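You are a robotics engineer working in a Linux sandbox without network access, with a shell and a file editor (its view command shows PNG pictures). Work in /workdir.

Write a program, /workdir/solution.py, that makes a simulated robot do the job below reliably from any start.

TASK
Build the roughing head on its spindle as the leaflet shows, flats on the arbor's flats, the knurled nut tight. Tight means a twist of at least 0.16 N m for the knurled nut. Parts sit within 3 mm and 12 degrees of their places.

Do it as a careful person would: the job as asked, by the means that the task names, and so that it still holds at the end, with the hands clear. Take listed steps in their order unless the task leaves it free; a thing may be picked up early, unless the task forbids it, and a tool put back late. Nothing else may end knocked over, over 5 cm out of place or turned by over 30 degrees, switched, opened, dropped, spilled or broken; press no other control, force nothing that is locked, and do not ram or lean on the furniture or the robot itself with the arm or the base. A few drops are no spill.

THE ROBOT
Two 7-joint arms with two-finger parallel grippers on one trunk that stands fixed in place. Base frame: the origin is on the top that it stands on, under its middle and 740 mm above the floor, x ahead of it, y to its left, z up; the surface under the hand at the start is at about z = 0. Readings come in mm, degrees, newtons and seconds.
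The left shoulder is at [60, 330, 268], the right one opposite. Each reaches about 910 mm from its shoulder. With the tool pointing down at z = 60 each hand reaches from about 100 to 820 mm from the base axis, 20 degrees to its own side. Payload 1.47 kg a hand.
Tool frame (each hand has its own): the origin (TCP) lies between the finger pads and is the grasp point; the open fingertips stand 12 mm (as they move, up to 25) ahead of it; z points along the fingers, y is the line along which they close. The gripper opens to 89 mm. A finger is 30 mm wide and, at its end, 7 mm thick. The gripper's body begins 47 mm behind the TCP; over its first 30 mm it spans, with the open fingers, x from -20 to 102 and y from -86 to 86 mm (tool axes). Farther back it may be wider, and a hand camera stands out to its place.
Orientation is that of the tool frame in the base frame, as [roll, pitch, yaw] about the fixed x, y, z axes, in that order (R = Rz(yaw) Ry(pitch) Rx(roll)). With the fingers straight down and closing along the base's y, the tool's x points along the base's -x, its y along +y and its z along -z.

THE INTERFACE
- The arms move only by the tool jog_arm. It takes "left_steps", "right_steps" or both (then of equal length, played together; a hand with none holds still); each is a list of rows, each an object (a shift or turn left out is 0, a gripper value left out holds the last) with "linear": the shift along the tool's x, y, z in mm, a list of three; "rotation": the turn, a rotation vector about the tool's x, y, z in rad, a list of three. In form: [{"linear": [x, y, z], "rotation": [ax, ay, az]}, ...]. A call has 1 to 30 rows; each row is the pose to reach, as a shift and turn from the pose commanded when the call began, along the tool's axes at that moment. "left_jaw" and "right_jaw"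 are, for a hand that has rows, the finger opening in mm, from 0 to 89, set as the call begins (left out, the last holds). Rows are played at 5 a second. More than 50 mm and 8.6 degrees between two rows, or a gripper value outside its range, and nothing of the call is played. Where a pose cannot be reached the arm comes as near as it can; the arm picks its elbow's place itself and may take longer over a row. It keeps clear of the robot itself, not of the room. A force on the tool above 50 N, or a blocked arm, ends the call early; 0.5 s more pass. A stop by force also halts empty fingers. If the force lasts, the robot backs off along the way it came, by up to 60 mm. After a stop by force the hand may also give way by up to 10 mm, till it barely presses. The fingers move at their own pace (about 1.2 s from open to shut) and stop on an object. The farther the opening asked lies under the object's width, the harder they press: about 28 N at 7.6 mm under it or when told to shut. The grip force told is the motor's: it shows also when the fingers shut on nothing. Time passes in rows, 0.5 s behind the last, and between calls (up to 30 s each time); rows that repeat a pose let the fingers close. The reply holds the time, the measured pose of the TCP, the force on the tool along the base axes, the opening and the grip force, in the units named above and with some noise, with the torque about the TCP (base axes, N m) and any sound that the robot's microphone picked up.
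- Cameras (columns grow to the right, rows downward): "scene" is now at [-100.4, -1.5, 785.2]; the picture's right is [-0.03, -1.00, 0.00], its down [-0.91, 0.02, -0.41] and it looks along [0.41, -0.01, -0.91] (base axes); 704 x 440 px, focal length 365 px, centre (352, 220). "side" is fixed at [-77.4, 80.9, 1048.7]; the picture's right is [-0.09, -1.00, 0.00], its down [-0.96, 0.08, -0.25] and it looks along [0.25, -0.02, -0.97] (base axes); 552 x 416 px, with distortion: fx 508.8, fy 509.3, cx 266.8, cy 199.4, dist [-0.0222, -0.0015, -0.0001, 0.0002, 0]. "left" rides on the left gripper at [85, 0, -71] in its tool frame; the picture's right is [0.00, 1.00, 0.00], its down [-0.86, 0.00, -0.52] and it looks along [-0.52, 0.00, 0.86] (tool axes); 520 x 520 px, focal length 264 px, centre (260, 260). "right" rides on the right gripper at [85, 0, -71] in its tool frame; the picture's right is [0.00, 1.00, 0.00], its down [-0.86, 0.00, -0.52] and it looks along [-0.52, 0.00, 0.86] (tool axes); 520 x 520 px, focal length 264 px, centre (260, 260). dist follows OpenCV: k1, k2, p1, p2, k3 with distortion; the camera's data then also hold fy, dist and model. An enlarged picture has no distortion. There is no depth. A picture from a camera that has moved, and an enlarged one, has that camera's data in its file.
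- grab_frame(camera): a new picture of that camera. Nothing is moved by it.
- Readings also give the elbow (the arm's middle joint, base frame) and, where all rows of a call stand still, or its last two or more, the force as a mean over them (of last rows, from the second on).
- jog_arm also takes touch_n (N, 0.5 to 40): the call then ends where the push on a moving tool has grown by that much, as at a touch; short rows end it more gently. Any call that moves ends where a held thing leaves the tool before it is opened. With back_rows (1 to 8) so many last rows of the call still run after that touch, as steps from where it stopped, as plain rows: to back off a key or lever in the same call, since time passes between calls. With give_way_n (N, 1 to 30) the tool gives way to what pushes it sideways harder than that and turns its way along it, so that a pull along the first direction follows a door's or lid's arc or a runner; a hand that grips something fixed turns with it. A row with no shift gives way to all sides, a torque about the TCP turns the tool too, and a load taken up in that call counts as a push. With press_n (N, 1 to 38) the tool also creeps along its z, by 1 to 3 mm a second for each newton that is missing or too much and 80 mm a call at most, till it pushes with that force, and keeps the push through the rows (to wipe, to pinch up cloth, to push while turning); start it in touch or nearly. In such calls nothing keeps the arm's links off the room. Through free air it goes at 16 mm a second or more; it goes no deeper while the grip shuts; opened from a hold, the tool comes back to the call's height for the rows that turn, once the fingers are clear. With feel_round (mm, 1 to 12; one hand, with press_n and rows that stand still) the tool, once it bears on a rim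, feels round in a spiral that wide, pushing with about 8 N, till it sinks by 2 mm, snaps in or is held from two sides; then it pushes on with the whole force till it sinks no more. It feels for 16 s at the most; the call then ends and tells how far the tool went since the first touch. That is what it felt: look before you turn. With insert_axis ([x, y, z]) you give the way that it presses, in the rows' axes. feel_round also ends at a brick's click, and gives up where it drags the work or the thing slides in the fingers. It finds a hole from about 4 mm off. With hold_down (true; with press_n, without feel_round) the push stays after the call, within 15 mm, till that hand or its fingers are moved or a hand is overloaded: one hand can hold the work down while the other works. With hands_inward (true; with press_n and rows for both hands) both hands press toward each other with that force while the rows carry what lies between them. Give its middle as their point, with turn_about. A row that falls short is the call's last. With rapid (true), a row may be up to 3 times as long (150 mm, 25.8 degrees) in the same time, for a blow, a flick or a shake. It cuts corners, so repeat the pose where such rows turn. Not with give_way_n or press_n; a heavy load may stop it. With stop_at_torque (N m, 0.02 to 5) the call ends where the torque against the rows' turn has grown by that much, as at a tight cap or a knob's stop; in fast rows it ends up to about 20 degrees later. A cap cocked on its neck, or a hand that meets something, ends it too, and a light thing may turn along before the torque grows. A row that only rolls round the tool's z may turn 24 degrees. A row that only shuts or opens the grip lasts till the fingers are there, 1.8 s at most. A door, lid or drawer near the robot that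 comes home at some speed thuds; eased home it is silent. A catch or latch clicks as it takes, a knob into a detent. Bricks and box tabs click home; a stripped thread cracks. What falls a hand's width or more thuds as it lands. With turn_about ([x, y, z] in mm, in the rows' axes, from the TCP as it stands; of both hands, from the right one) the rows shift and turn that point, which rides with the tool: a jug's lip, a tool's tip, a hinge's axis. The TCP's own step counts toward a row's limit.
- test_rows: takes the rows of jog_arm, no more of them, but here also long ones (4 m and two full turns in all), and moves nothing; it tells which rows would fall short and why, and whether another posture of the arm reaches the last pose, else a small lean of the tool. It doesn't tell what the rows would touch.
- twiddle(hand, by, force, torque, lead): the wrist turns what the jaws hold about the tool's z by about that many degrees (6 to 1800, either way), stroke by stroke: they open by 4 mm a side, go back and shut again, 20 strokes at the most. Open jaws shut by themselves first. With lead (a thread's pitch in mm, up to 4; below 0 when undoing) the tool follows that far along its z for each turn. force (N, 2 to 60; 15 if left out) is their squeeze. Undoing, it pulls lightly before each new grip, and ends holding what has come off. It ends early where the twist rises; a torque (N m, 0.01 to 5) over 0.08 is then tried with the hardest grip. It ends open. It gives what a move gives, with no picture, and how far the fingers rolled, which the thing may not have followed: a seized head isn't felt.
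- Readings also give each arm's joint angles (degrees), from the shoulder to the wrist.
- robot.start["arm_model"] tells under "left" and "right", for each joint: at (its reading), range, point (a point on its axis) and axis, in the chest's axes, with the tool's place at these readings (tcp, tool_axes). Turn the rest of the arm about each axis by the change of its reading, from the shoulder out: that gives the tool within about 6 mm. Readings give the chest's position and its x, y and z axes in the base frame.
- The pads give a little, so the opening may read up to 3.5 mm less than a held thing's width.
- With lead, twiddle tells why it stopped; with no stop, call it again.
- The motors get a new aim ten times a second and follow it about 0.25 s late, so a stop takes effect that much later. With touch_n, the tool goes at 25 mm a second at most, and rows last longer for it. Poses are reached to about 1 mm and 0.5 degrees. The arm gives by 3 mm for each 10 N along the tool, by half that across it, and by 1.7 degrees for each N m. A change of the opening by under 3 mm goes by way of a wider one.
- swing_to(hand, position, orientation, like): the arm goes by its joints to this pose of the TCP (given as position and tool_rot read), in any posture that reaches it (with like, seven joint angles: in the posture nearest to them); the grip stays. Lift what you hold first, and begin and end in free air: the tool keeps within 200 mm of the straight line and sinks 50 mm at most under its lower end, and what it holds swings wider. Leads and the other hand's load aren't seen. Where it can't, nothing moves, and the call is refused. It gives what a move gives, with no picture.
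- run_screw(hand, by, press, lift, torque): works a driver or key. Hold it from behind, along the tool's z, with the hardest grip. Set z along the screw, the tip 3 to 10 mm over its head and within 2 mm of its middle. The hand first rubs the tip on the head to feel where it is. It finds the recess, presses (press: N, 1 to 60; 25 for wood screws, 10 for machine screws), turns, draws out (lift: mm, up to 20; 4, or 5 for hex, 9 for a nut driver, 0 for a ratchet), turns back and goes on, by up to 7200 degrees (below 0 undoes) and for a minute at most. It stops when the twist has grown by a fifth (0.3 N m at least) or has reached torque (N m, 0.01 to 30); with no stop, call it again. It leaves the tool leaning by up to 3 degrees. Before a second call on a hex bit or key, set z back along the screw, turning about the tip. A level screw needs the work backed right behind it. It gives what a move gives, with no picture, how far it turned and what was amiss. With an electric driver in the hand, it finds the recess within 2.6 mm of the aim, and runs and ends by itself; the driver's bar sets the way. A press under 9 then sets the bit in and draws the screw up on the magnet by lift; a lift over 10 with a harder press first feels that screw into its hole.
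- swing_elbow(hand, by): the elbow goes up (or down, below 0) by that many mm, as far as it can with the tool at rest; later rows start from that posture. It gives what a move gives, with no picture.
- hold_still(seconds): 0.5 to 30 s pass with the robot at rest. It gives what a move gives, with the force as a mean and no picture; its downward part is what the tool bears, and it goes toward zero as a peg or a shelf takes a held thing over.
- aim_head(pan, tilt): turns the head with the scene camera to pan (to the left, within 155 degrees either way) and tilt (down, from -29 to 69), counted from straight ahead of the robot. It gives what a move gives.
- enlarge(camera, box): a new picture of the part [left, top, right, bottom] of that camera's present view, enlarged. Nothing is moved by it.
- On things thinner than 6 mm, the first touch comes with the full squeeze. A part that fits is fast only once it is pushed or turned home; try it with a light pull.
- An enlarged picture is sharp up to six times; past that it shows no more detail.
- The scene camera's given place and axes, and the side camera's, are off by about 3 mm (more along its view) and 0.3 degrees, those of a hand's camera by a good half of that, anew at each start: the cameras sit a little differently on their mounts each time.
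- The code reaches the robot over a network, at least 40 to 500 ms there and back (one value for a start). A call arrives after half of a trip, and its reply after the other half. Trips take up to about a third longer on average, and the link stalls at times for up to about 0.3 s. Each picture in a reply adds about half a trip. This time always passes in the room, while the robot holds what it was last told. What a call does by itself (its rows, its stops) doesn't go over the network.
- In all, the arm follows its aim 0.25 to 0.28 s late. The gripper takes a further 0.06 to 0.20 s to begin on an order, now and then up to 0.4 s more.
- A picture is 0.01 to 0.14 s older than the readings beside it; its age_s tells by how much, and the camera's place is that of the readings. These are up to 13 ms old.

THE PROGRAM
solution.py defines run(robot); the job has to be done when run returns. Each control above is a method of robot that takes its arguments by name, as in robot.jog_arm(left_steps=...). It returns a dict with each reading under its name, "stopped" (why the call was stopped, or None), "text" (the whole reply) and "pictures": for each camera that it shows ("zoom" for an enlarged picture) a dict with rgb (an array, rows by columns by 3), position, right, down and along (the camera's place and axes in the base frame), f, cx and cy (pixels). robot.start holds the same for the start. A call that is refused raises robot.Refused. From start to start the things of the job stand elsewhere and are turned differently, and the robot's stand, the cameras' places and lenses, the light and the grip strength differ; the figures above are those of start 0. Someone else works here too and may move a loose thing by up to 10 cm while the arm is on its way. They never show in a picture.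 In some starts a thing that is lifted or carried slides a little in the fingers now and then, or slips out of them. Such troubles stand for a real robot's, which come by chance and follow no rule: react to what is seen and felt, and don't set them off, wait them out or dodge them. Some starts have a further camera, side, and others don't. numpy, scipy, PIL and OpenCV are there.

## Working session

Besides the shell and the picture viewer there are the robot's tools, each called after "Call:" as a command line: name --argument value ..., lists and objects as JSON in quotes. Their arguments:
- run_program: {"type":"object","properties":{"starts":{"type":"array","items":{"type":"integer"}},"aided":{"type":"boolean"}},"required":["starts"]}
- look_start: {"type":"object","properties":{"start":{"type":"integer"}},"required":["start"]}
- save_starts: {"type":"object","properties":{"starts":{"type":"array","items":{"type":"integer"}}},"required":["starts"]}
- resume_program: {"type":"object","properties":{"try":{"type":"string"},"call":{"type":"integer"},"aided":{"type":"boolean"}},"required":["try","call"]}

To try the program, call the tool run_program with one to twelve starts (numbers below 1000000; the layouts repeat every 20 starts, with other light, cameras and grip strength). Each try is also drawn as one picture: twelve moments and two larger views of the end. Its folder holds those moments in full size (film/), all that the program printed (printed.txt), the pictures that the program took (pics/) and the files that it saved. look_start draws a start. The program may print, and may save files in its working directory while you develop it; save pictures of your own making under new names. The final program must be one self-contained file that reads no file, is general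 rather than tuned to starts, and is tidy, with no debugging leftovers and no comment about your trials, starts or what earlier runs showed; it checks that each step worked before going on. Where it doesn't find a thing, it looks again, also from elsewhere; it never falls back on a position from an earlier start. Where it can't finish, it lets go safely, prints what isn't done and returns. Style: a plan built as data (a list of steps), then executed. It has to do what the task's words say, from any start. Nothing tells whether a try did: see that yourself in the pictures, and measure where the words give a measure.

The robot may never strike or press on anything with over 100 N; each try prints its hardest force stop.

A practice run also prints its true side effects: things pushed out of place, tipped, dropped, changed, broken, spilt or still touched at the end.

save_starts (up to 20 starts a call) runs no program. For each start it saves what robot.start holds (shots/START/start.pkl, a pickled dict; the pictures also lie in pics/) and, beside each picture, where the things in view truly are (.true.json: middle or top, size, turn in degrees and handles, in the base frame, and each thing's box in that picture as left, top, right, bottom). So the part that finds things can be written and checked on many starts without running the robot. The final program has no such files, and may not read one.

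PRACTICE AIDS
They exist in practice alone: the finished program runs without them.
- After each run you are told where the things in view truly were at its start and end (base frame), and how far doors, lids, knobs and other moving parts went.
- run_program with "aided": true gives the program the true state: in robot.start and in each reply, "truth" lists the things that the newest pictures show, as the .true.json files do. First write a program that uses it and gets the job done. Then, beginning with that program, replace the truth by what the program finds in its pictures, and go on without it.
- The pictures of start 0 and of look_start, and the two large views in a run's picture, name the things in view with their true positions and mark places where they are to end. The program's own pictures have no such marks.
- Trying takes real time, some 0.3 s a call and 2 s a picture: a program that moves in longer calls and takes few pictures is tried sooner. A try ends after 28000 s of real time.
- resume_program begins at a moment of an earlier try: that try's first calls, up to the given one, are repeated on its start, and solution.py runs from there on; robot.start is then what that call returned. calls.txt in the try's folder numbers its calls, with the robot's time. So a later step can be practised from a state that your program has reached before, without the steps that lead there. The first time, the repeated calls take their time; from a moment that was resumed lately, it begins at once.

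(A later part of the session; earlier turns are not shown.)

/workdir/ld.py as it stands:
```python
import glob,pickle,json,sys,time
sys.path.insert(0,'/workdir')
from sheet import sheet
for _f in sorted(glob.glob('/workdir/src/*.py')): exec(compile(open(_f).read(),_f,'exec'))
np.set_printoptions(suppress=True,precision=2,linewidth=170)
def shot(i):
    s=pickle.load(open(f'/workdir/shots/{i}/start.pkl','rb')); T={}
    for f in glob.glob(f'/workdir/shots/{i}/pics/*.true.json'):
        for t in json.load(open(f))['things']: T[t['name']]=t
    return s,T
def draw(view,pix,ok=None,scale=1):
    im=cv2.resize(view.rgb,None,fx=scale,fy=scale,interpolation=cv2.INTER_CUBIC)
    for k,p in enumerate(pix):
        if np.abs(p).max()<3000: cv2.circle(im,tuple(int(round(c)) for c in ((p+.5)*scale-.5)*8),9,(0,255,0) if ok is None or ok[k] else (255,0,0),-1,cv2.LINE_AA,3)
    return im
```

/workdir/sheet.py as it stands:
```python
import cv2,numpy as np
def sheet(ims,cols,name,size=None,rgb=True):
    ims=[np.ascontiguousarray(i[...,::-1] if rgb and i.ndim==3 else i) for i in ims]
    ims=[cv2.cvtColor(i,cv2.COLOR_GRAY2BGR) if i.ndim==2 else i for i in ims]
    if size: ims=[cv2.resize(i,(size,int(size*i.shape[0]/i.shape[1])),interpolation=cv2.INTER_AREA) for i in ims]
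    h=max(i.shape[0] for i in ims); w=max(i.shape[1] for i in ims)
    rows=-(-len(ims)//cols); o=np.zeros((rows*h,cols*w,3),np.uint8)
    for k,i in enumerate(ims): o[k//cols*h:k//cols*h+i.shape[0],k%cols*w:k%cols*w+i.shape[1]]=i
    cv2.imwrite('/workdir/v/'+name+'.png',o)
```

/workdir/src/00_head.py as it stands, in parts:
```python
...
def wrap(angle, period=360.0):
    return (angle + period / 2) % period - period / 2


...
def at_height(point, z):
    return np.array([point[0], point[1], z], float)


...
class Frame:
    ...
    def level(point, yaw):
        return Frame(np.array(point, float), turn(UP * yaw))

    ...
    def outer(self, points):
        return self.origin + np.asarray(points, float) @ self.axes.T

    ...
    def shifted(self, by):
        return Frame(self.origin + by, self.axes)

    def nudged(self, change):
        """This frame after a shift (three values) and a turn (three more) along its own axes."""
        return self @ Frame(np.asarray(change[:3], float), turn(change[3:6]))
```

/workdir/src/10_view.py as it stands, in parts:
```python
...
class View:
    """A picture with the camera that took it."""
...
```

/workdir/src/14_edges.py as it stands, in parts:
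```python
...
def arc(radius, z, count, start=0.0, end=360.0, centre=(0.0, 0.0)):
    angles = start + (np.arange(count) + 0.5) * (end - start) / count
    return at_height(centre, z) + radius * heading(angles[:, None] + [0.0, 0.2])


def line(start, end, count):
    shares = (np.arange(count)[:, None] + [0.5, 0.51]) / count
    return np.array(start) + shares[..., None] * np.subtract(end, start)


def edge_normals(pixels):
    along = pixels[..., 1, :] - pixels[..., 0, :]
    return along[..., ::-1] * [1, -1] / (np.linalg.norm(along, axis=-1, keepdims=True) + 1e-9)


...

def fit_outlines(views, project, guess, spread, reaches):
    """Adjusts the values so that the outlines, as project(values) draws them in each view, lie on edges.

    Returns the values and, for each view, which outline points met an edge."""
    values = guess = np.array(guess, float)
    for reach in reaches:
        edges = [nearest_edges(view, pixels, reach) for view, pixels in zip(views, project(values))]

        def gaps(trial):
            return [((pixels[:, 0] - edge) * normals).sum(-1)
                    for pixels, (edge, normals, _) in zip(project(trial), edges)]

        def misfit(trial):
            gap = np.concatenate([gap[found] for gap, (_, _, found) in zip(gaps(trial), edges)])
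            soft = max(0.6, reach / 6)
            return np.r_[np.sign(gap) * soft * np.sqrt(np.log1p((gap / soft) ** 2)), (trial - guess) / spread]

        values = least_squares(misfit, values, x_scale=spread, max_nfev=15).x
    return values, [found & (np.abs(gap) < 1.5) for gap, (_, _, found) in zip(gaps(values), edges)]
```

```bash
cd /workdir; for r in 006 007; do echo == $r; sed -n '/^def run/,$p' runs/${r}_start0/solution.py; grep -v '^T right' runs/${r}_start0/printed.txt | cut -c1-260 | head -60; done; tail -32 runs/008_start0/printed.txt | grep -v '^T' | cut -c1-250;  grep -v '^T' runs/008_start0/printed.txt | cut -c1-250 | sed -n 7,18p
```

```text
== 006
def run(robot):
    a=A(robot)
    a.go('left',[300,400,400],down(90)); a.go('left',[300,400,400],down(0))
    a.go('right',[330,-40,400],down(90)); a.go('right',[330,-40,400],down(0))
    a.go('right',[330,-40,330],Rot.from_euler('y',25,degrees=True).as_matrix()@down(0))
    a.log.append(robot.grab_frame(camera='right')['pictures']['right'])
    a.go('right',[200,-260,330],Rot.from_euler('z',-60,degrees=True).as_matrix()@Rot.from_euler('y',25,degrees=True).as_matrix()@down(0))
    a.log.append(robot.grab_frame(camera='right')['pictures']['right']); a.save()
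    a.go('right',[300,-400,400],down(0))
    pts=[(51,-160),(88,-201),(53,-113),(140,-239),(183,-317),(230,-375),(136,2),(95,-173),(149,-177),(193,-254),(132,-130)]
    for h in ('right','left'):
        sg=1 if h=='left' else -1
        a.go(h,[300,sg*100,250],down(-sg*45))
        for P in pts:
            az=np.degrees(np.arctan2(P[1]-sg*330,P[0]-60))
            for rel in range(-150,151,30):
                p0,R0=a.cmd[h]; y0=-sg*45; y1=y0+wrap(az-y0)+rel
                way=[(p0+(np.array([*P,200])-p0)*k/4,down(y0+(y1-y0)*k/4)) for k in range(1,5)]+[(np.array([*P,z]),down(y1)) for z in (100,25)]
                rows=[dict(linear=(R0.T@(p-p0)).tolist(),rotation=Rot.from_matrix(R0.T@R).as_rotvec().tolist()) for p,R in way]
                try: t=robot.test_rows(**{h+'_steps':rows})['text']
                except robot.Refused as e: t='REF '+str(e)
                print('T',h,P,rel,round(wrap(y1)),t)
        a.go(h,[300,sg*400,400],down(0))
go [300 400 400] err [ 0.3 -0.3 -0.7] [-0.1 -0.2 -0.1] None [-0.4, 0.2, 0.6] 88.9 [151.1, -94.7, -3.8, 104.5, -22.2, 169.5, -140.6]
go [300 400 400] err [ 0.   0.3 -0.1] [3.00e-02 1.50e-01 6.63e+01] None [-0.3, 0.3, 0.2] 88.9 [160.1, -94.7, -0.9, 102.6, -6.9, 171.8, -140.4]
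go [330 -40 400] err [-0.6  0.4  0.4] [-0.1  0.2  0.1] None [-0.2, -0.4, -0.7] 88.9 [32.5, -14.4, 12.1, 103.2, 3.1, 91.1, -45.9]
go [330 -40 400] err [-0.4  0.  -0.3] [ 0.   0.1 -0.2] None [0.9, -0.1, 0.1] 88.9 [21.3, -15.5, 21.1, 103.5, 5.6, 91.1, 42.0]
go [330 -40 330] err [-0.5 -0.1  0.2] [-0.  -0.2 -0.1] None [0.2, 0.2, -0.8] 88.9 [19.6, -0.5, 17.7, 100.3, 15.2, 100.0, 37.4]
go [ 200 -260  330] err [-0.6 -0.4 -0.6] [ 0.31 -0.14 -0.23] None [-0.9, 0.5, 0.5] 88.9 [-1.0, -57.6, -4.3, 143.9, 18.3, 106.7, 60.6]
go [ 300 -400  400] err [ 0.1 -0.5 -0.3] [ 0.2  0.1 -0. ] None [0.2, -0.6, -0.2] 88.9 [18.8, -45.3, -18.9, 122.8, -13.4, 100.7, 2.8]
go [ 300 -100  250] err [-1.1  1.7  1. ] [ 0.07  0.07 -0.2 ] None [-1.4, -0.1, -0.1] 88.9 [41.4, -27.9, 2.3, 139.4, 1.3, 68.5, -1.9]
go [ 300 -400  400] err [-3.1 -0.1  0.2] [ 0.1  0.1 -0. ] None [0.3, -0.7, -0.2] 88.9 [18.8, -45.9, -18.7, 123.0, -13.5, 101.1, 2.9]
go [300 100 250] err [-2.000e-01  3.003e+02  1.499e+02] [9.000e-02 1.400e-01 1.114e+02] None [-0.5, 0.0, -1.0] 88.9 [160.0, -94.7, -1.0, 102.7, -6.9, 171.8, -140.3]
T left (51, -160) -150 119 left hand would fall short: row 1, 2, 4, 5, 6 (row 1: the arm would meet the robot's body; short by 161.0 mm and 160.0 degrees; no clear posture reaches the last pose from here; it does with the tool turned by [-7.0, 13.0, 0.0] degre
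T left (51, -160) -120 149 left hand would fall short: row 1, 2, 4, 5, 6 (row 1: the arm would meet the robot's body; short by 161.0 mm and 152.0 degrees; another posture of the arm reaches the last pose)
T left (51, -160) -90 179 left hand would fall short: row 1, 2, 3, 4, 5, 6 (row 1: the arm would meet the robot's body; short by 161.0 mm and 146.0 degrees; another posture of the arm reaches the last pose)
T left (51, -160) -60 -151 left hand would fall short: row 1, 2, 3, 4, 5, 6 (row 1: the arm would meet the robot's body; short by 161.0 mm and 138.0 degrees; another posture of the arm reaches the last pose)
T left (51, -160) -30 -121 left hand would fall short: row 1, 2, 3, 4, 5, 6 (row 1: the arm would meet the robot's body; short by 161.0 mm and 130.0 degrees; another posture of the arm reaches the last pose)
T left (51, -160) 0 -91 left hand would fall short: row 1, 2, 3, 4, 5, 6 (row 1: the arm would meet the robot's body; short by 161.0 mm and 123.0 degrees; no clear posture reaches the last pose from here; it does with the tool turned by [-11.0, -10.0, 0.0] deg
T left (51, -160) 30 -61 left hand would fall short: row 1, 2, 3, 4, 5, 6 (row 1: the arm would meet the robot's body; short by 119.0 mm and 84.0 degrees; another posture of the arm reaches the last pose)
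T left (51, -160) 60 -31 left hand would fall short: row 1, 2, 3, 4, 5, 6 (row 1: the arm would meet the robot's body; short by 116.0 mm and 78.0 degrees; another posture of the arm reaches the last pose)
T left (51, -160) 90 -1 left hand would fall short: row 1, 2, 3, 4, 5, 6 (row 1: the arm would meet the robot's body; short by 114.0 mm and 71.0 degrees; another posture of the arm reaches the last pose)
T left (51, -160) 120 29 left hand would fall short: row 1, 2, 3, 4, 5, 6 (row 1: the arm would meet the robot's body; short by 111.0 mm and 64.0 degrees; another posture of the arm reaches the last pose)
T left (51, -160) 150 59 left hand would fall short: row 1, 2, 3, 4, 5, 6 (row 1: the arm would meet the robot's body; short by 109.0 mm and 57.0 degrees; another posture of the arm reaches the last pose)
T left (88, -201) -150 123 left hand would fall short: row 1, 2, 4, 5, 6 (row 1: the arm would meet the robot's body; short by 167.0 mm and 159.0 degrees; no clear posture reaches the last pose from here; it does with the tool turned by [-8.0, 13.0, 0.0] degre
T left (88, -201) -120 153 left hand would fall short: row 1, 2, 4, 5, 6 (row 1: the arm would meet the robot's body; short by 167.0 mm and 151.0 degrees; no clear posture reaches the last pose from here; it does with the tool turned by [-13.0, 7.0, 0.0] degre
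T left (88, -201) -90 -177 left hand would fall short: row 1, 2, 3, 4, 5, 6 (row 1: the arm would meet the robot's body; short by 167.0 mm and 144.0 degrees; no clear posture reaches the last pose from here; it does with the tool turned by [-15.0, -1.0, 0.0] d
T left (88, -201) -60 -147 left hand would fall short: row 1, 2, 3, 4, 5, 6 (row 1: the arm would meet the robot's body; short by 167.0 mm and 137.0 degrees; no clear posture reaches the last pose from here; it does with the tool turned by [-13.0, -8.0, 0.0] d
T left (88, -201) -30 -117 left hand would fall short: row 1, 2, 3, 4, 5, 6 (row 1: the arm would meet the robot's body; short by 167.0 mm and 129.0 degrees; no clear posture reaches the last pose from here; it does with the tool turned by [-29.0, -9.0, 0.0] d
T left (88, -201) 0 -87 left hand would fall short: row 1, 2, 3, 4, 5, 6 (row 1: the arm would meet the robot's body; short by 167.0 mm and 122.0 degrees; no clear posture reaches the last pose from here; it does with the tool turned by [-30.0, -1.0, 0.0] degr
T left (88, -201) 30 -57 left hand would fall short: row 1, 2, 3, 4, 5, 6 (row 1: the arm would meet the robot's body; short by 124.0 mm and 85.0 degrees; no clear posture reaches the last pose from here; it does with the tool turned by [-13.0, -8.0, 0.0] degr
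T left (88, -201) 60 -27 left hand would fall short: row 1, 2, 3, 4, 5, 6 (row 1: the arm would meet the robot's body; short by 122.0 mm and 78.0 degrees; no clear posture reaches the last pose from here; it does with the tool turned by [-14.0, -5.0, 0.0] degr
T left (88, -201) 90 3 left hand would fall short: row 1, 2, 3, 4, 5, 6 (row 1: the arm would meet the robot's body; short by 120.0 mm and 71.0 degrees; no clear posture reaches the last pose from here; it does with the tool turned by [-15.0, -1.0, 0.0] degree
T left (88, -201) 120 33 left hand would fall short: row 1, 2, 3, 4, 5, 6 (row 1: the arm would meet the robot's body; short by 122.0 mm and 66.0 degrees; no clear posture reaches the last pose from here; it does with the tool turned by [-13.0, -8.0, 0.0] degr
T left (88, -201) 150 63 left hand would fall short: row 1, 2, 3, 4, 5, 6 (row 1: the arm would meet the robot's body; short by 115.0 mm and 58.0 degrees; no clear posture reaches the last pose from here; it does with the tool turned by [7.0, 13.0, 0.0] degree
T left (53, -113) -150 119 left hand would fall short: row 1, 2, 6 (row 1: the arm would meet the robot's body; short by 151.0 mm and 160.0 degrees; no clear posture reaches the last pose from here; it does with the tool turned by [4.0, 14.0, 0.0] degrees abou
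T left (53, -113) -120 149 left hand would fall short: row 1, 2 (row 1: the arm would meet the robot's body; short by 151.0 mm and 152.0 degrees; another posture of the arm reaches the last pose)
T left (53, -113) -90 179 left hand would fall short: row 1, 2, 3, 4, 5 (row 1: the arm would meet the robot's body; short by 151.0 mm and 146.0 degrees; another posture of the arm reaches the last pose)
T left (53, -113) -60 -151 left hand would fall short: row 1, 2, 3 (row 1: the arm would meet the robot's body; short by 151.0 mm and 138.0 degrees; another posture of the arm reaches the last pose)
T left (53, -113) -30 -121 left hand would fall short: row 1, 2, 3, 4, 5 (row 1: the arm would meet the robot's body; short by 151.0 mm and 130.0 degrees; another posture of the arm reaches the last pose)
T left (53, -113) 0 -91 left hand would fall short: row 1, 2, 3, 4, 5, 6 (row 1: the arm would meet the robot's body; short by 151.0 mm and 123.0 degrees; another posture of the arm reaches the last pose)
T left (53, -113) 30 -61 left hand would fall short: row 1, 2, 3, 4, 5, 6 (row 1: the arm would meet the robot's body; short by 110.0 mm and 84.0 degrees; another posture of the arm reaches the last pose)
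T left (53, -113) 60 -31 left hand would fall short: row 1, 2, 3, 4, 5, 6 (row 1: the arm would meet the robot's body; short by 108.0 mm and 77.0 degrees; another posture of the arm reaches the last pose)
T left (53, -113) 90 -1 left hand would fall short: row 1, 2, 3, 4, 5, 6 (row 1: the arm would meet the robot's body; short by 106.0 mm and 70.0 degrees; another posture of the arm reaches the last pose)
T left (53, -113) 120 29 left hand would fall short: row 1, 2, 3, 4, 5, 6 (row 1: the arm would meet the robot's body; short by 103.0 mm and 63.0 degrees; another posture of the arm reaches the last pose)
T left (53, -113) 150 59 left hand would fall short: row 1, 2, 3, 4, 5, 6 (row 1: the arm would meet the robot's body; short by 100.0 mm and 56.0 degrees; another posture of the arm reaches the last pose)
T left (140, -239) -150 128 left hand would fall short: row 1, 2, 4, 5, 6 (row 1: the arm would meet the robot's body; short by 172.0 mm and 158.0 degrees; no clear posture reaches the last pose from here)
T left (140, -239) -120 158 left hand would fall short: row 1, 2, 4, 5, 6 (row 1: the arm would meet the robot's body; short by 172.0 mm and 150.0 degrees; no clear posture reaches the last pose from here)
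T left (140, -239) -90 -172 left hand would fall short: row 1, 2, 3, 4, 5, 6 (row 1: the arm would meet the robot's body; short by 172.0 mm and 143.0 degrees; no clear posture reaches the last pose from here; it does with the tool turned by [-2.0, 15.0, 0.0] d
T left (140, -239) -60 -142 left hand would fall short: row 1, 2, 3, 4, 5, 6 (row 1: the arm would meet the robot's body; short by 172.0 mm and 135.0 degrees; no clear posture reaches the last pose from here; it does with the tool turned by [-30.0, 4.0, 0.0] d
T left (140, -239) -30 -112 left hand would fall short: row 1, 2, 3, 4, 5, 6 (row 1: the arm would meet the robot's body; short by 172.0 mm and 129.0 degrees; no clear posture reaches the last pose from here; it does with the tool turned by [-28.0, 11.0, 0.0] 
T left (140, -239) 0 -82 left hand would fall short: row 1, 2, 3, 4, 5, 6 (row 1: the arm would meet the robot's body; short by 172.0 mm and 121.0 degrees; no clear posture reaches the last pose from here; it does with the tool turned by [-15.0, -2.0, 0.0] deg
T left (140, -239) 30 -52 left hand would fall short: row 1, 2, 3, 4, 5, 6 (row 1: the arm would meet the robot's body; short by 172.0 mm and 113.0 degrees; no clear posture reaches the last pose from here)
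T left (140, -239) 60 -22 left hand would fall short: row 1, 2, 3, 4, 5, 6 (row 1: the arm would meet the robot's body; short by 172.0 mm and 106.0 degrees; no clear posture reaches the last pose from here)
T left (140, -239) 90 8 left hand would fall short: row 1, 2, 3, 4, 5, 6 (row 1: the arm would meet the robot's body; short by 125.0 mm and 70.0 degrees; no clear posture reaches the last pose from here; it does with the tool turned by [-2.0, 15.0, 0.0] degree
T left (140, -239) 120 38 left hand would fall short: row 1, 2, 3, 4, 5, 6 (row 1: the arm would meet the robot's body; short by 122.0 mm and 65.0 degrees; no clear posture reaches the last pose from here; it does with the tool turned by [-15.0, 2.0, 0.0] degr
T left (140, -239) 150 68 left hand would fall short: row 1, 2, 3, 4, 5, 6 (row 1: the arm would meet the robot's body; short by 121.0 mm and 58.0 degrees; no clear posture reaches the last pose from here; it does with the tool turned by [6.0, 14.0, 0.0] degre
T left (183, -317) -150 131 left hand would fall short: row 1, 2, 4, 5, 6 (row 1: the arm would meet the robot's body; short by 188.0 mm and 157.0 degrees; no clear posture reaches the last pose from here)
T left (183, -317) -120 161 left hand would fall short: row 1, 2, 4, 5, 6 (row 1: the arm would meet the robot's body; short by 188.0 mm and 150.0 degrees; no clear posture reaches the last pose from here; it does with the tool turned by [-28.0, 10.0, 0.0] deg
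T left (183, -317) -90 -169 left hand would fall short: row 1, 2, 3, 4, 5, 6 (row 1: the arm would meet the robot's body; short by 188.0 mm and 142.0 degrees; no clear posture reaches the last pose from here)
T left (183, -317) -60 -139 left hand would fall short: row 1, 2, 3, 4, 5, 6 (row 1: the arm would meet the robot's body; short by 188.0 mm and 135.0 degrees; no clear posture reaches the last pose from here; it does with the tool turned by [-20.0, 23.0, 0.0] 
T left (183, -317) -30 -109 left hand would fall short: row 1, 2, 3, 4, 5, 6 (row 1: the arm would meet the robot's body; short by 188.0 mm and 127.0 degrees; no clear posture reaches the last pose from here)
T left (183, -317) 0 -79 left hand would fall short: row 1, 2, 3, 4, 5, 6 (row 1: the arm would meet the robot's body; short by 188.0 mm and 120.0 degrees; no clear posture reaches the last pose from here)
== 007
def run(robot):
    a=A(robot)
    def swing(h,az,r,z,rel):
        sg=1 if h=='left' else -1
        p=np.array([60+r*np.cos(np.radians(az)),sg*330+r*np.sin(np.radians(az)),z]); R=down(az+rel)
        try:
            a.r=robot.swing_to(hand=h,position=p.tolist(),orientation=Rot.from_matrix(R).as_euler('xyz',degrees=True).tolist(),like=[-sg*az,-40,0,120,0,95,sg*rel]); a.cmd[h]=(p,R); a.show(h,'swing'); print(a.r[h+'_joint angles'],a.r[h+'_elbow'])
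        except robot.Refused as e: print('REF',e)
    pts=[(51,-160),(88,-201),(53,-113),(140,-239),(183,-317),(230,-375),(95,-173),(149,-177),(193,-254),(151,-200),(246,-321),(287,-449),(283,-492)]
< truncated lines 95-111 >
...3]
swing [340.5, -329.9, 399.1] [-179.9, -0.1, -0.3] [0.0, 0.5, -0.1] [-0.02, 0.01, -0.02] 88.9 0.0  7.2 []
[3.8, -36.0, -2.4, 120.5, -1.4, 95.4, 2.0] [-69.2, -341.6, 533.3]
swing [236.2, -507.0, 419.9] [-179.7, -0.1, -45.1] [-1.1, -0.5, -0.4] [-0.01, -0.02, -0.03] 88.9 0.0  9.0 []
[-43.4, -40.0, -1.1, 119.1, -0.5, 100.8, 0.8] [-45.1, -230.4, 526.3]
swing [289.2, 1.6, 299.4] [-179.7, 0.3, -54.9] [0.4, -1.0, 0.2] [0.0, -0.02, 0.0] 88.9 0.0  10.4 []
[33.8, -15.9, 18.8, 120.6, 4.9, 74.9, -4.3] [22.3, 332.0, 562.0]
T left-45 (51, -160) -150 119 left hand would fall short: row 3, 4, 5, 6 (row 3: the arm would meet the other arm; short by 20.0 mm and 13.0 degrees; no clear posture reaches the last pose from here; it does with the tool turned by [-7.0, 13.0, 0.0] degrees ab
T left-45 (51, -160) -120 149 left hand would fall short: row 3, 4, 5, 6 (row 3: the arm would meet the other arm; short by 8.0 mm and 4.0 degrees; no clear posture reaches the last pose from here; it does with the tool turned by [-13.0, 8.0, 0.0] degrees abou
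T left-45 (51, -160) -90 179 left hand would fall short: row 3, 4, 5, 6 (row 3: the arm would meet the other arm; short by 49.0 mm and 20.0 degrees; no clear posture reaches the last pose from here; it does with the tool turned by [-15.0, 0.0, 0.0] degrees abo
T left-45 (51, -160) -60 -151 left hand would fall short: row 3, 4, 5, 6 (row 3: the arm would meet the other arm; short by 49.0 mm and 16.0 degrees; no clear posture reaches the last pose from here; it does with the tool turned by [-13.0, -7.0, 0.0] degrees a
T left-45 (51, -160) -30 -121 left hand would fall short: row 3, 4, 5, 6 (row 3: the arm would meet the other arm; short by 48.0 mm and 10.0 degrees; no clear posture reaches the last pose from here; it does with the tool turned by [-8.0, -13.0, 0.0] degrees a
T left-45 (51, -160) 0 -91 left hand would fall short: row 3, 4, 5, 6 (row 3: the arm would meet the other arm; short by 30.0 mm and 4.0 degrees; no clear posture reaches the last pose from here; it does with the tool turned by [-11.0, -10.0, 0.0] degrees abou
T left-45 (51, -160) 30 -61 left hand would fall short: row 4, 5, 6 (row 4: the arm would meet the other arm; short by 70.0 mm and 2.0 degrees; no clear posture reaches the last pose from here; it does with the tool turned by [-4.0, -14.0, 0.0] degrees about t
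T left-45 (51, -160) 60 -31 left hand would fall short: row 3, 4, 5, 6 (row 3: the arm would meet the other arm; short by 7.0 mm and 1.0 degrees; no clear posture reaches the last pose from here; it does with the tool turned by [4.0, -15.0, 0.0] degrees about 
T left-45 (51, -160) 90 -1 left hand would fall short: row 3, 4, 5, 6 (row 3: the arm would meet the other arm; short by 24.0 mm and 4.0 degrees; no clear posture reaches the last pose from here; it does with the tool turned by [0.0, -15.0, 0.0] degrees about 
T left-45 (51, -160) 120 29 left hand would fall short: row 3, 4, 5, 6 (row 3: the arm would meet the other arm; short by 17.0 mm and 5.0 degrees; no clear posture reaches the last pose from here; it does with the tool turned by [-4.0, -14.0, 0.0] degrees abou
T left-45 (51, -160) 150 59 left hand would fall short: row 4, 5, 6 (row 4: the arm would meet the other arm; short by 66.0 mm and 24.0 degrees; no clear posture reaches the last pose from here; it does with the tool turned by [4.0, -15.0, 0.0] degrees about t
T left-45 (88, -201) -150 123 left hand would fall short: row 3, 4, 5, 6 (row 3: the arm would meet the other arm; short by 22.0 mm and 14.0 degrees; no clear posture reaches the last pose from here; it does with the tool turned by [-8.0, 13.0, 0.0] degrees ab
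T left-45 (88, -201) -120 153 left hand would fall short: row 3, 4, 5, 6 (row 3: the arm would meet the other arm; short by 54.0 mm and 27.0 degrees; no clear posture reaches the last pose from here; it does with the tool turned by [-13.0, 7.0, 0.0] degrees ab
T left-45 (88, -201) -90 -177 left hand would fall short: row 3, 4, 5, 6 (row 3: the arm would meet the other arm; short by 62.0 mm and 25.0 degrees; no clear posture reaches the last pose from here; it does with the tool turned by [-15.0, -1.0, 0.0] degrees a
T left-45 (88, -201) -60 -147 left hand would fall short: row 3, 4, 5, 6 (row 3: the arm would meet the other arm; short by 60.0 mm and 18.0 degrees; no clear posture reaches the last pose from here; it does with the tool turned by [-13.0, -8.0, 0.0] degrees a
T left-45 (88, -201) -30 -117 left hand would fall short: row 3, 4, 5, 6 (row 3: the arm would meet the other arm; short by 43.0 mm and 9.0 degrees; no clear posture reaches the last pose from here; it does with the tool turned by [-27.0, 14.0, 0.0] degrees ab
T left-45 (88, -201) 0 -87 left hand would fall short: row 3, 4, 5, 6 (row 3: the arm would meet the other arm; short by 18.0 mm and 2.0 degrees; no clear posture reaches the last pose from here; it does with the tool turned by [-30.0, -2.0, 0.0] degrees about
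T left-45 (88, -201) 30 -57 left hand would fall short: row 3, 4, 5, 6 (row 3: the arm would meet the other arm; short by 17.0 mm and 0.0 degrees; no clear posture reaches the last pose from here; it does with the tool turned by [-13.0, -8.0, 0.0] degrees abou
T left-45 (88, -201) 60 -27 left hand would fall short: row 3, 4, 5, 6 (row 3: the arm would meet the other arm; short by 44.0 mm and 5.0 degrees; no clear posture reaches the last pose from here; it does with the tool turned by [-14.0, -5.0, 0.0] degrees abou
T left-45 (88, -201) 90 3 left hand would fall short: row 3, 4, 5, 6 (row 3: the arm would meet the other arm; short by 44.0 mm and 8.0 degrees; no clear posture reaches the last pose from here; it does with the tool turned by [-15.0, -1.0, 0.0] degrees about 
T left-45 (88, -201) 120 33 left hand would fall short: row 3, 4, 5, 6 (row 3: the arm would meet the other arm; short by 15.0 mm and 4.0 degrees; no clear posture reaches the last pose from here; it does with the tool turned by [-13.0, -8.0, 0.0] degrees abou
T left-45 (88, -201) 150 63 left hand would fall short: row 3, 4, 5, 6 (row 3: the arm would meet the other arm; short by 5.0 mm and 2.0 degrees; no clear posture reaches the last pose from here; it does with the tool turned by [-14.0, -5.0, 0.0] degrees about
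T left-45 (53, -113) -150 119 left hand would fall short: row 4, 6 (row 4: the arm would meet the other arm; short by 57.0 mm and 252.0 degrees; no clear posture reaches the last pose from here; it does with the tool turned by [4.0, 14.0, 0.0] degrees about th
T left-45 (53, -113) -120 149 every row is in reach
T left-45 (53, -113) -90 179 every row is in reach
T left-45 (53, -113) -60 -151 left hand would fall short: row 3, 4 (row 3: the arm would meet the other arm; short by 9.0 mm and 3.0 degrees; another posture of the arm reaches the last pose)
T left-45 (53, -113) -30 -121 left hand would fall short: row 3, 4, 5, 6 (row 3: the arm would meet the other arm; short by 9.0 mm and 2.0 degrees; another posture of the arm reaches the last pose)
T left-45 (53, -113) 0 -91 left hand would fall short: row 4, 5, 6 (row 4: the arm would meet the other arm; short by 71.0 mm and 9.0 degrees; another posture of the arm reaches the last pose)
T left-45 (53, -113) 30 -61 left hand would fall short: row 4, 5 (row 4: the arm would meet the other arm; short by 36.0 mm and 1.0 degrees; another posture of the arm reaches the last pose)
T left-45 (53, -113) 60 -31 every row is in reach
T left-45 (53, -113) 90 -1 every row is in reach
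T left-45 (53, -113) 120 29 every row is in reach
T left-45 (53, -113) 150 59 every row is in reach
T left-45 (140, -239) -150 128 left hand would fall short: row 3, 4, 5, 6 (row 3: the arm would meet the other arm; short by 28.0 mm and 17.0 degrees; no clear posture reaches the last pose from here)
T left-45 (140, -239) -120 158 left hand would fall short: row 3, 4, 5, 6 (row 3: the arm would meet the other arm; short by 61.0 mm and 30.0 degrees; no clear posture reaches the last pose from here)
T left-45 (140, -239) -90 -172 left hand would fall short: row 3, 4, 5, 6 (row 3: the arm would meet the other arm; short by 58.0 mm and 23.0 degrees; no clear posture reaches the last pose from here; it does with the tool turned by [-12.0, 9.0, 0.0] degrees a
T left-45 (140, -239) -60 -142 left hand would fall short: row 3, 4, 5, 6 (row 3: the arm would meet the other arm; short by 41.0 mm and 12.0 degrees; no clear posture reaches the last pose from here; it does with the tool turned by [-30.0, 4.0, 0.0] degrees a
T left-45 (140, -239) -30 -112 left hand would fall short: row 3, 4, 5, 6 (row 3: the arm would meet the other arm; short by 17.0 mm and 3.0 degrees; no clear posture reaches the last pose from here; it does with the tool turned by [-28.0, 11.0, 0.0] degrees a
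T left-45 (140, -239) 0 -82 left hand would fall short: row 3, 4, 5, 6 (row 3: the arm would meet the other arm; short by 24.0 mm and 2.0 degrees; no clear posture reaches the last pose from here; it does with the tool turned by [-12.0, 9.0, 0.0] degrees about
T left-45 (140, -239) 30 -52 left hand would fall short: row 3, 4, 5, 6 (row 3: the arm would meet the other arm; short by 44.0 mm and 0.0 degrees; no clear posture reaches the last pose from here)
T left-45 (140, -239) 60 -22 left hand would fall short: row 3, 4, 5, 6 (row 3: the arm would meet the other arm; short by 42.0 mm and 5.0 degrees; no clear posture reaches the last pose from here)
T left-45 (140, -239) 90 8 left hand would fall short: row 3, 4, 5, 6 (row 3: the arm would meet the other arm; short by 19.0 mm and 4.0 degrees; no clear posture reaches the last pose from here; it does with the tool turned by [-12.0, 9.0, 0.0] degrees about 
T left-45 (140, -239) 120 38 left hand would fall short: row 3, 4, 5, 6 (row 3: the arm would meet the other arm; short by 7.0 mm and 2.0 degrees; no clear posture reaches the last pose from here; it does with the tool turned by [-15.0, 2.0, 0.0] degrees about
T left-45 (140, -239) 150 68 left hand would fall short: row 3, 4, 5, 6 (row 3: the arm would meet the other arm; short by 9.0 mm and 4.0 degrees; no clear posture reaches the last pose from here; it does with the tool turned by [-14.0, 6.0, 0.0] degrees about
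T left-45 (183, -317) -150 131 left hand would fall short: row 3, 4, 5, 6 (row 3: the arm would meet the other arm; short by 79.0 mm and 39.0 degrees; no clear posture reaches the last pose from here)
T left-45 (183, -317) -120 161 left hand would fall short: row 3, 4, 5, 6 (row 3: the arm would meet the other arm; short by 71.0 mm and 30.0 degrees; no clear posture reaches the last pose from here; it does with the tool turned by [-28.0, 10.0, 0.0] degrees 
T left-45 (183, -317) -90 -169 left hand would fall short: row 3, 4, 5, 6 (row 3: the arm would meet the other arm; short by 48.0 mm and 15.0 degrees; no clear posture reaches the last pose from here; it does with the tool turned by [-6.0, 29.0, 0.0] degrees a
T left-45 (183, -317) -60 -139 left hand would fall short: row 3, 4, 5, 6 (row 3: the arm would meet the other arm; short by 6.0 mm and 1.0 degrees; no clear posture reaches the last pose from here; it does with the tool turned by [1.0, 15.0, 0.0] degrees abou
T left-45 (183, -317) -30 -109 left hand would fall short: row 3, 4, 5, 6 (row 3: the arm would meet the other arm; short by 46.0 mm and 7.0 degrees; no clear posture reaches the last pose from here)
T left-45 (183, -317) 0 -79 left hand would fall short: row 3, 4, 5, 6 (row 3: the arm would meet the other arm; short by 59.0 mm and 4.0 degrees; no clear posture reaches the last pose from here)
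T left-45 (183, -317) 30 -49 left hand would fall short: row 3, 4, 5, 6 (row 3: the arm would meet the other arm; short by 58.0 mm and 1.0 degrees; no clear posture reaches the last pose from here)
T left-45 (183, -317) 60 -19 left hand would fall short: row 3, 4, 5, 6 (row 3: the arm would meet the other arm; short by 30.0 mm and 3.0 degrees; no clear posture reaches the last pose from here; it does with the tool turned by [-7.0, 14.0, 0.0] degrees abou
go [  88 -201  200] err [20.9  5.2  4.2] [ 0.2  -0.1  -6.85] None [0.5, 0.7, 0.5] 70.3 [23.3, -41.7, 25.5, 153.0, -161.8, -66.6, 129.6]
go [  88 -201  100] err [-0.7 -0.4 -1. ] [-0.22  0.29  0.35] None [1.0, 0.0, 0.4] 70.3 [39.9, -28.4, 25.6, 164.9, -162.2, -42.8, 136.3]
go [  88 -201   30] err [ 0.2 -0.7 -1. ] [-0.3  -0.02  0.25] None [-0.4, 0.1, 0.7] 70.3 [33.1, -11.0, 36.1, 167.4, -163.4, -22.7, 140.3]
go [  88 -201  200] err [-0.9 -0.2 -2. ] [-0.1   0.09  0.35] None [-0.9, -0.5, 0.0] 70.3 [49.3, -38.8, 15.8, 154.5, -169.0, -63.9, 143.6]
go [ 183 -317  200] err [-81.1  98.   -1.6] [ 0.2   0.25 60.77] None [0.1, 0.1, -0.9] 70.3 [52.8, -40.4, 8.2, 156.1, -173.8, -64.3, 154.5]
go [ 183 -317  100] err [-81.1  98.2  98.5] [5.000e-02 2.300e-01 6.087e+01] None [0.0, -0.1, -0.1] 70.3 [52.8, -40.3, 8.3, 156.0, -173.8, -64.3, 154.5]
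go [ 183 -317   30] err [-81.1  98.2 168.5] [5.000e-02 2.300e-01 6.087e+01] None [0.0, 0.8, -0.8] 70.3 [52.8, -40.3, 8.3, 156.0, -173.8, -64.3, 154.5]
go [ 183 -317  200] err [-81.1  98.2  -1.5] [5.000e-02 2.300e-01 6.087e+01] None [-0.6, 0.7, -0.4] 70.3 [52.8, -40.3, 8.3, 156.0, -173.8, -64.3, 154.5]
go [ 259 -163  230] err [ 0.1  0.3 -1. ] [-0.08 -0.06 -0.1 ] None [0.2, 0.1, 0.1] 70.3 [-7.5, -14.9, 39.6, 128.7, -169.6, -63.3, 166.5]
go [  88 -201  200] err [-1.9 -1.4 -0.8] [ 0.13 -0.4   0.05] None [-0.6, -0.2, 0.1] 70.3 [153.2, -57.3, -33.9, 158.2, 150.7, -76.1, -101.8]
go [  88 -201  100] err [-1.8 -1.  99.6] [ 0.13  0.04 -0.05] None [-0.2, -0.2, 0.3] 70.3 [153.1, -57.5, -34.2, 158.0, 150.7, -76.2, -102.1]
go [  88 -201   30] err [0.  0.8 1.1] [-0.32 -0.18 -0.05] None [0.1, -0.8, 0.4] 70.3 [157.1, -26.6, -57.8, 172.3, 133.6, -31.6, -98.5]
go [  88 -201  200] err [-0.3  1.1  1.1] [-0.09 -0.18 -0.05] None [-0.5, 1.4, -1.0] 70.3 [150.9, -55.7, -34.2, 157.2, 151.3, -75.4, -104.9]
go [ 183 -317  200] err [-93.4 113.9   0.7] [-0.24  0.   70.17] None [0.2, -0.5, -0.2] 70.3 [149.8, -56.0, -33.8, 157.5, 151.6, -75.6, -104.1]
go [ 183 -317  100] err [-93.4 114.  100.7] [-0.24  0.   70.17] None [0.3, 0.0, 0.0] 70.3 [149.8, -56.0, -33.8, 157.5, 151.6, -75.6, -104.1]
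go [ 183 -317   30] err [-93.4 114.  170.7] [-0.24  0.   70.17] None [0.1, -0.4, -0.5] 70.3 [149.8, -56.0, -33.8, 157.5, 151.6, -75.6, -104.1]
go [ 183 -317  200] err [-93.4 114.    0.7] [-0.24  0.   70.17] None [-0.7, 0.6, 0.2] 70.3 [149.8, -56.0, -33.8, 157.5, 151.6, -75.6, -104.1]
go [ 259 -163  230] err [-1.5  0.4 -1.2] [ 0.22  0.05 -0.2 ] None [0.5, -0.4, 0.7] 70.3 [138.5, -52.6, -59.5, 134.3, 136.3, -82.0, -119.8]
swing [259.3, -163.3, 229.8] [-179.9, 0.1, 40.0] [-0.3, 1.1, 0.6] [0.03, 0.03, 0.02] 70.3 0.1  41.0 []
[-14.1, -16.5, 44.1, 128.7, -167.2, -64.0, 163.1] [21.0, -284.3, 560.0]
go [  88 -201  200] err [20.9  5.2  4.2] [ 0.2  -0.1  -6.85] None [0.5, 0.7, 0.5] 70.3 [23.3, -41.7, 25.5, 153.0, -161.8, -66.6, 129.6]
```

```bash
cd /workdir; python - <<'E'
import re
s=open('src/14_edges.py').read()
s=s.replace('''def fit_outlines(''','''def edge_support(view, outlines, shifts, grain):
    """For each of the outlines, moved by each of the shifts: from 0 to 1, how well it lies along edges."""
    blur = 0.6 * grain * view.f / np.linalg.norm(outlines[0][0, 0] - view.camera.origin)
    soft = cv2.GaussianBlur(view.log, (0, 0), max(blur, 0.8))
    dx, dy = (cv2.Sobel(soft, cv2.CV_32F, *way) * max(blur, 0.8) / 8 for way in ((1, 0), (0, 1)))
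    slope = np.sqrt((dx * dx + dy * dy).sum(-1))
    doubled = np.dstack([(dx * dx - dy * dy).sum(-1), (2 * dx * dy).sum(-1)]) / (slope * (slope + 0.05) + 1e-9)[..., None]
    support = []
    for outline in outlines:
        nx, ny = edge_normals(view.pixels(outline)).T
        pixels = np.clip(view.pixels(outline[:, 0] + shifts[:, None]), -9.0, 9999.0).astype(np.float32)
        found = cv2.remap(doubled.astype(np.float32), pixels, None, cv2.INTER_LINEAR)
        support.append(np.maximum(found[..., 0] * (nx * nx - ny * ny) + found[..., 1] * 2 * nx * ny, 0).mean(1))
    return np.array(support)


def level_shifts(reach, step, heights=(0.0,)):
    span = np.arange(-reach, reach + step / 2, step)
    return np.stack(np.meshgrid(span, span, heights), -1).reshape(-1, 3)


def fit_outlines(''')
open('src/14_edges.py','w').write(s)
open('src/16_fit.py','w').write('''

# ------------------------------------------------------------------ measuring a part
# A part's frame lies in the middle of its top face, with x along the flats of its bore.

BORE_RADIUS, BORE_FLAT, NUT_BORE = 6.3, 4.7, 4.2


def bore_outline(part):
    if not part.keyed:
        return arc(NUT_BORE, 0, 32)
    corner = np.degrees(np.arcsin(BORE_FLAT / BORE_RADIUS)) - 5
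    x = np.sqrt(BORE_RADIUS ** 2 - BORE_FLAT ** 2) - 0.5
    return np.concatenate([arc(BORE_RADIUS, 0, 8, end - corner, end + corner) for end in (0, 180)]
                          + [line((-x, y, 0), (x, y, 0), 8) for y in (-BORE_FLAT, BORE_FLAT)])


def fit_part(view, part, about, reach, depths=(0.0,), spread=(0.05, 0.05)):
    """The part's frame, looked for within `reach` of a frame and at these heights over it, or None.

    `spread` tells how freely its height (mm) and its tilt (degrees) may differ."""
    face, bore = arc(part.face, 0, 48), bore_outline(part)
    shifts = level_shifts(reach, 0.7, depths) @ about.axes.T
    rims = edge_support(view, [about.outer(face)], shifts, 0.7)[0]
    likely = np.argsort(-rims)[:300]
    yaws = np.arange(0, 180, 7.5) if part.keyed else [0.0]
    turned = [about @ Frame.level([0, 0, 0], yaw) for yaw in yaws]
    support = rims[likely] + edge_support(view, [frame.outer(bore) for frame in turned], shifts[likely], 0.7)
    k, n = np.unravel_index(support.argmax(), support.shape)
    rough, outline = turned[k].shifted(shifts[likely[n]]), np.concatenate([face, bore])
    grain = view.f / np.linalg.norm(rough.origin - view.camera.origin)
    change, (met,) = fit_outlines([view], lambda change: [view.pixels(rough.nudged(change).outer(outline))], np.zeros(6),
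                                  np.array([2, 2, spread[0], spread[1], spread[1], 8]),
                                  [max(3.0, grain * mm) for mm in (1.0, 0.6, 0.35, 0.25)])
    fit_part.last = (rough.nudged(change), outline, met, support.max())
    return rough.nudged(change) if met[:len(face)].mean() > 0.5 and met[len(face):].mean() > 0.55 else None
''')
E
cat > t2.py <<'E'
from ld import *
L=pickle.load(open('runs/005_start0/log.pkl','rb')); s,T=shot(0)
mount=np.array([-1.12,0.84,-1.59,0.22,-0.06,-0.15]); ims=[]
for l in L:
    name,tag=l['tag'].rsplit(' ',1); part=[p for p in PARTS if p.name==name][0]
    if tag not in('far','near','open','shut'): continue
    v=View(l['pic'],mount); t0=time.time()
    F=fit_part(v,part,Frame.level(at_height(T[name]['centre'],part.height)+[3,-2,0],0),8)
    G,o,met,sup=fit_part.last
    # free radii
    def proj(x):
        global BORE_RADIUS,BORE_FLAT,NUT_BORE
        keep=BORE_RADIUS,BORE_FLAT,NUT_BORE; BORE_RADIUS,BORE_FLAT,NUT_BORE=x[4],x[5],x[6]
        oo=np.concatenate([arc(x[3],0,48),bore_outline(part)]); BORE_RADIUS,BORE_FLAT,NUT_BORE=keep
        return [v.pixels(G.nudged([x[0],x[1],x[7],0,0,x[2]]).outer(oo))]
    x,m=fit_outlines([v],proj,[0,0,0,part.face,BORE_RADIUS,BORE_FLAT,NUT_BORE,0],np.array([1,1,5,1,1,1,1,.001]),(5,3,3))
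    print(l['tag'].ljust(24),F is not None,G.origin-at_height(T[name]['centre'],part.height),round(wrap(G.yaw-T[name]['yaw'],180),1),met[:48].mean().round(2),met[48:].mean().round(2),round(sup,2),x[3:7],m[0].mean().round(2),round(time.time()-t0,2))
    if tag in('near','shut'): ims.append(draw(v,v.pixels(G.outer(o))[:,0],met))
sheet(ims[2:],4,'a',size=400)
E
python t2.py
```

```text
back flange far          False [-0.51  1.03 -0.  ] 14.7 0.98 0.19 1.66 [21.67  6.3   4.7   4.2 ] 0.72 0.74
back flange near         False [-0.62  0.82  0.  ] 11.7 1.0 0.22 1.65 [21.8  6.3  4.7  4.2] 0.7 0.52
back flange open         False [-0.65  0.59  0.  ] 11.1 1.0 0.25 1.66 [21.81  6.3   4.7   4.2 ] 0.7 0.47
back flange shut         False [-0.66  0.59  0.  ] 11.2 1.0 0.25 1.67 [21.81  6.3   4.7   4.2 ] 0.71 0.56
steel wire wheel far     False [-1.14  0.54  0.01] -0.9 0.83 0.44 1.73 [17.53  6.3   4.7   4.2 ] 0.61 0.5
steel wire wheel near    False [-1.01  0.63  0.02] -0.1 0.73 0.47 1.53 [17.68  6.3   4.7   4.2 ] 0.81 0.6
steel wire wheel open    True [-0.96  0.71  0.03] -2.6 0.98 0.66 1.58 [17.59  6.3   4.7   4.2 ] 0.84 0.6
steel wire wheel shut    False [-0.83  0.83  0.03] 4.0 0.65 0.5 1.66 [17.61  6.3   4.7   4.2 ] 0.89 0.57
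brass wire wheel far     False [-0.28  0.27  0.01] 5.8 0.88 0.44 1.74 [17.61  6.3   4.7   4.2 ] 0.69 0.59
brass wire wheel near    False [-0.16  0.26  0.02] 6.1 0.92 0.31 1.67 [17.6  6.3  4.7  4.2] 0.7 0.55
brass wire wheel open    False [0.2  0.12 0.01] 7.2 0.83 0.28 1.74 [17.49  6.3   4.7   4.2 ] 0.71 0.52
brass wire wheel shut    False [-0.48  0.4   0.02] 6.4 0.85 0.28 1.78 [17.54  6.3   4.7   4.2 ] 0.7 0.59
front flange far         True [-0.06  0.91  0.  ] -4.3 1.0 0.56 1.61 [17.81  6.3   4.7   4.2 ] 0.81 0.36
front flange near        False [ 0.2   1.05 -0.  ] 7.5 1.0 0.44 1.63 [17.75  6.3   4.7   4.2 ] 0.75 0.69
front flange open        False [ 0.1   0.91 -0.01] -5.2 0.98 0.41 1.68 [17.7  6.3  4.7  4.2] 0.78 0.64
front flange shut        False [ 0.82  0.07 -0.01] -5.9 0.56 0.44 1.35 [17.67  6.3   4.7   4.2 ] 0.59 0.57
knurled nut far          True [-0.37  0.51  0.01] 48.6 0.58 1.0 1.62 [14.94  6.3   4.7   4.2 ] 0.99 0.42
knurled nut near         True [0.05 0.33 0.03] 48.2 0.75 0.59 1.61 [14.87  6.3   4.7   4.2 ] 0.98 0.55
knurled nut open         True [0.1  0.48 0.05] 48.7 0.62 0.62 1.72 [14.82  6.3   4.7   4.2 ] 0.92 0.52
knurled nut shut         True [ 1.24 -0.03  0.04] 48.9 0.54 0.56 1.48 [14.83  6.3   4.7   4.2 ] 0.74 0.49
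```

View /workdir/v/a.png

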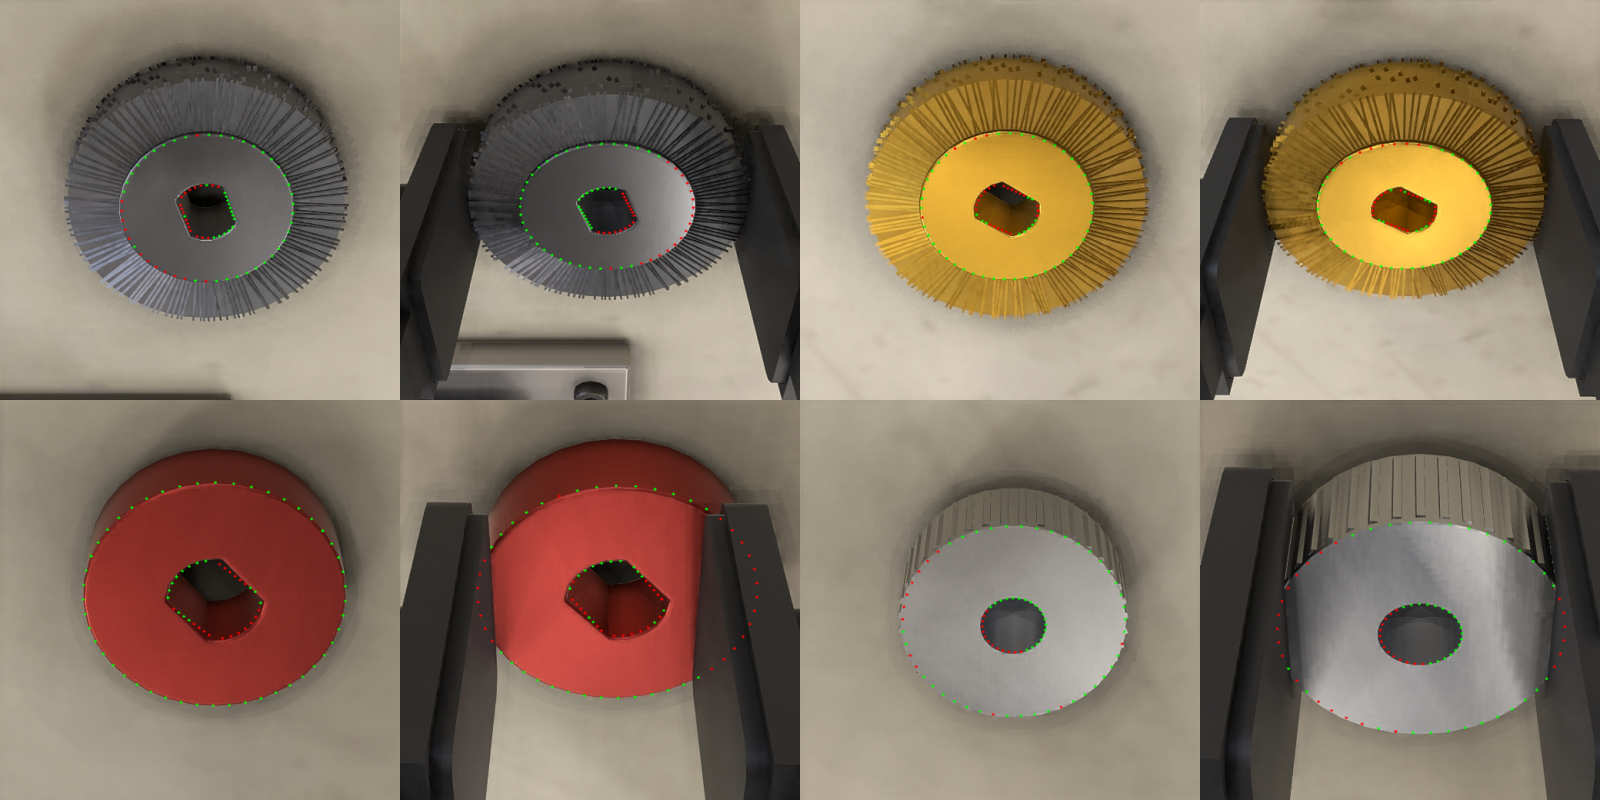

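```bash
cd /workdir; sed -i 's/BORE_RADIUS, BORE_FLAT, NUT_BORE = .*/BORE_RADIUS, BORE_FLAT, NUT_BORE = 6.6, 5.2, 4.3/' src/16_fit.py; python - <<'E'
s=open('t2.py').read()
s=s.replace("        global BORE_RADIUS,BORE_FLAT,NUT_BORE\n","").replace("keep=BORE_RADIUS,BORE_FLAT,NUT_BORE; BORE_RADIUS,BORE_FLAT,NUT_BORE=x[4],x[5],x[6]","ld.BORE_RADIUS,ld.BORE_FLAT,ld.NUT_BORE=x[4],x[5],x[6]").replace("BORE_RADIUS,BORE_FLAT,NUT_BORE=keep","ld.BORE_RADIUS,ld.BORE_FLAT,ld.NUT_BORE=BORE_RADIUS,BORE_FLAT,NUT_BORE").replace("from ld import *","from ld import *\nimport ld")
open('t2.py','w').write(s)
E
python t2.py
```

```text
back flange far          True [-0.38  0.95  0.  ] 1.7 1.0 1.0 1.69 [21.68  6.66  5.18  4.3 ] 1.0 0.56
back flange near         True [-0.65  0.84  0.  ] 1.1 1.0 1.0 1.69 [21.8   6.64  5.16  4.3 ] 1.0 0.51
back flange open         True [-0.67  0.61  0.  ] 1.1 1.0 1.0 1.71 [21.81  6.64  5.15  4.3 ] 0.99 0.61
back flange shut         True [-0.68  0.62  0.  ] 1.1 1.0 1.0 1.72 [21.81  6.64  5.15  4.3 ] 0.99 0.55
steel wire wheel far     True [-1.04  0.78  0.01] -1.5 0.81 0.94 1.74 [17.56  6.74  5.15  4.3 ] 0.96 0.46
steel wire wheel near    True [-0.97  0.69  0.02] 0.4 0.73 0.94 1.54 [17.67  6.58  4.96  4.3 ] 1.0 0.5
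steel wire wheel open    True [-0.99  0.74  0.02] -3.0 1.0 0.97 1.57 [17.59  6.5   4.97  4.3 ] 1.0 0.41
steel wire wheel shut    True [-0.99  0.53  0.02] -3.2 0.83 0.97 1.65 [17.6   6.51  4.97  4.3 ] 1.0 0.62
brass wire wheel far     True [-0.24  0.5   0.01] 4.1 0.77 0.94 1.77 [17.61  6.68  5.07  4.3 ] 0.99 0.41
brass wire wheel near    True [-0.25  0.32  0.01] 0.9 0.88 1.0 1.69 [17.58  6.59  5.07  4.3 ] 0.99 0.54
brass wire wheel open    True [0.19 0.11 0.01] 0.6 0.83 0.97 1.75 [17.42  6.63  5.16  4.3 ] 0.89 0.38
brass wire wheel shut    True [-0.51  0.37  0.01] 0.7 0.94 1.0 1.79 [17.45  6.66  5.15  4.3 ] 0.91 0.45
front flange far         True [-0.1   0.88 -0.  ] 0.6 1.0 0.94 1.6 [17.8   6.52  5.1   4.3 ] 1.0 0.45
front flange near        True [ 0.14  1.   -0.01] -1.9 0.92 0.88 1.69 [17.75  6.52  5.2   4.3 ] 0.9 0.49
front flange open        True [ 0.06  0.88 -0.01] -2.6 0.96 0.69 1.74 [17.69  6.46  5.16  4.3 ] 0.91 0.48
front flange shut        False [ 0.68 -0.07 -0.02] 0.5 0.42 0.88 1.42 [17.66  6.52  5.16  4.3 ] 0.7 0.43
knurled nut far          True [-0.46  0.44  0.01] 48.3 0.73 1.0 1.62 [14.94  6.6   5.2   4.31] 0.99 0.26
knurled nut near         True [-0.08  0.31  0.03] 48.5 0.58 1.0 1.61 [14.87  6.6   5.2   4.32] 1.0 0.34
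knurled nut open         True [-0.01  0.54  0.07] 48.4 0.65 1.0 1.72 [14.82  6.6   5.2   4.31] 0.98 0.33
knurled nut shut         True [1.11 0.   0.05] 48.7 0.56 1.0 1.49 [14.83  6.6   5.2   4.32] 0.85 0.33
```

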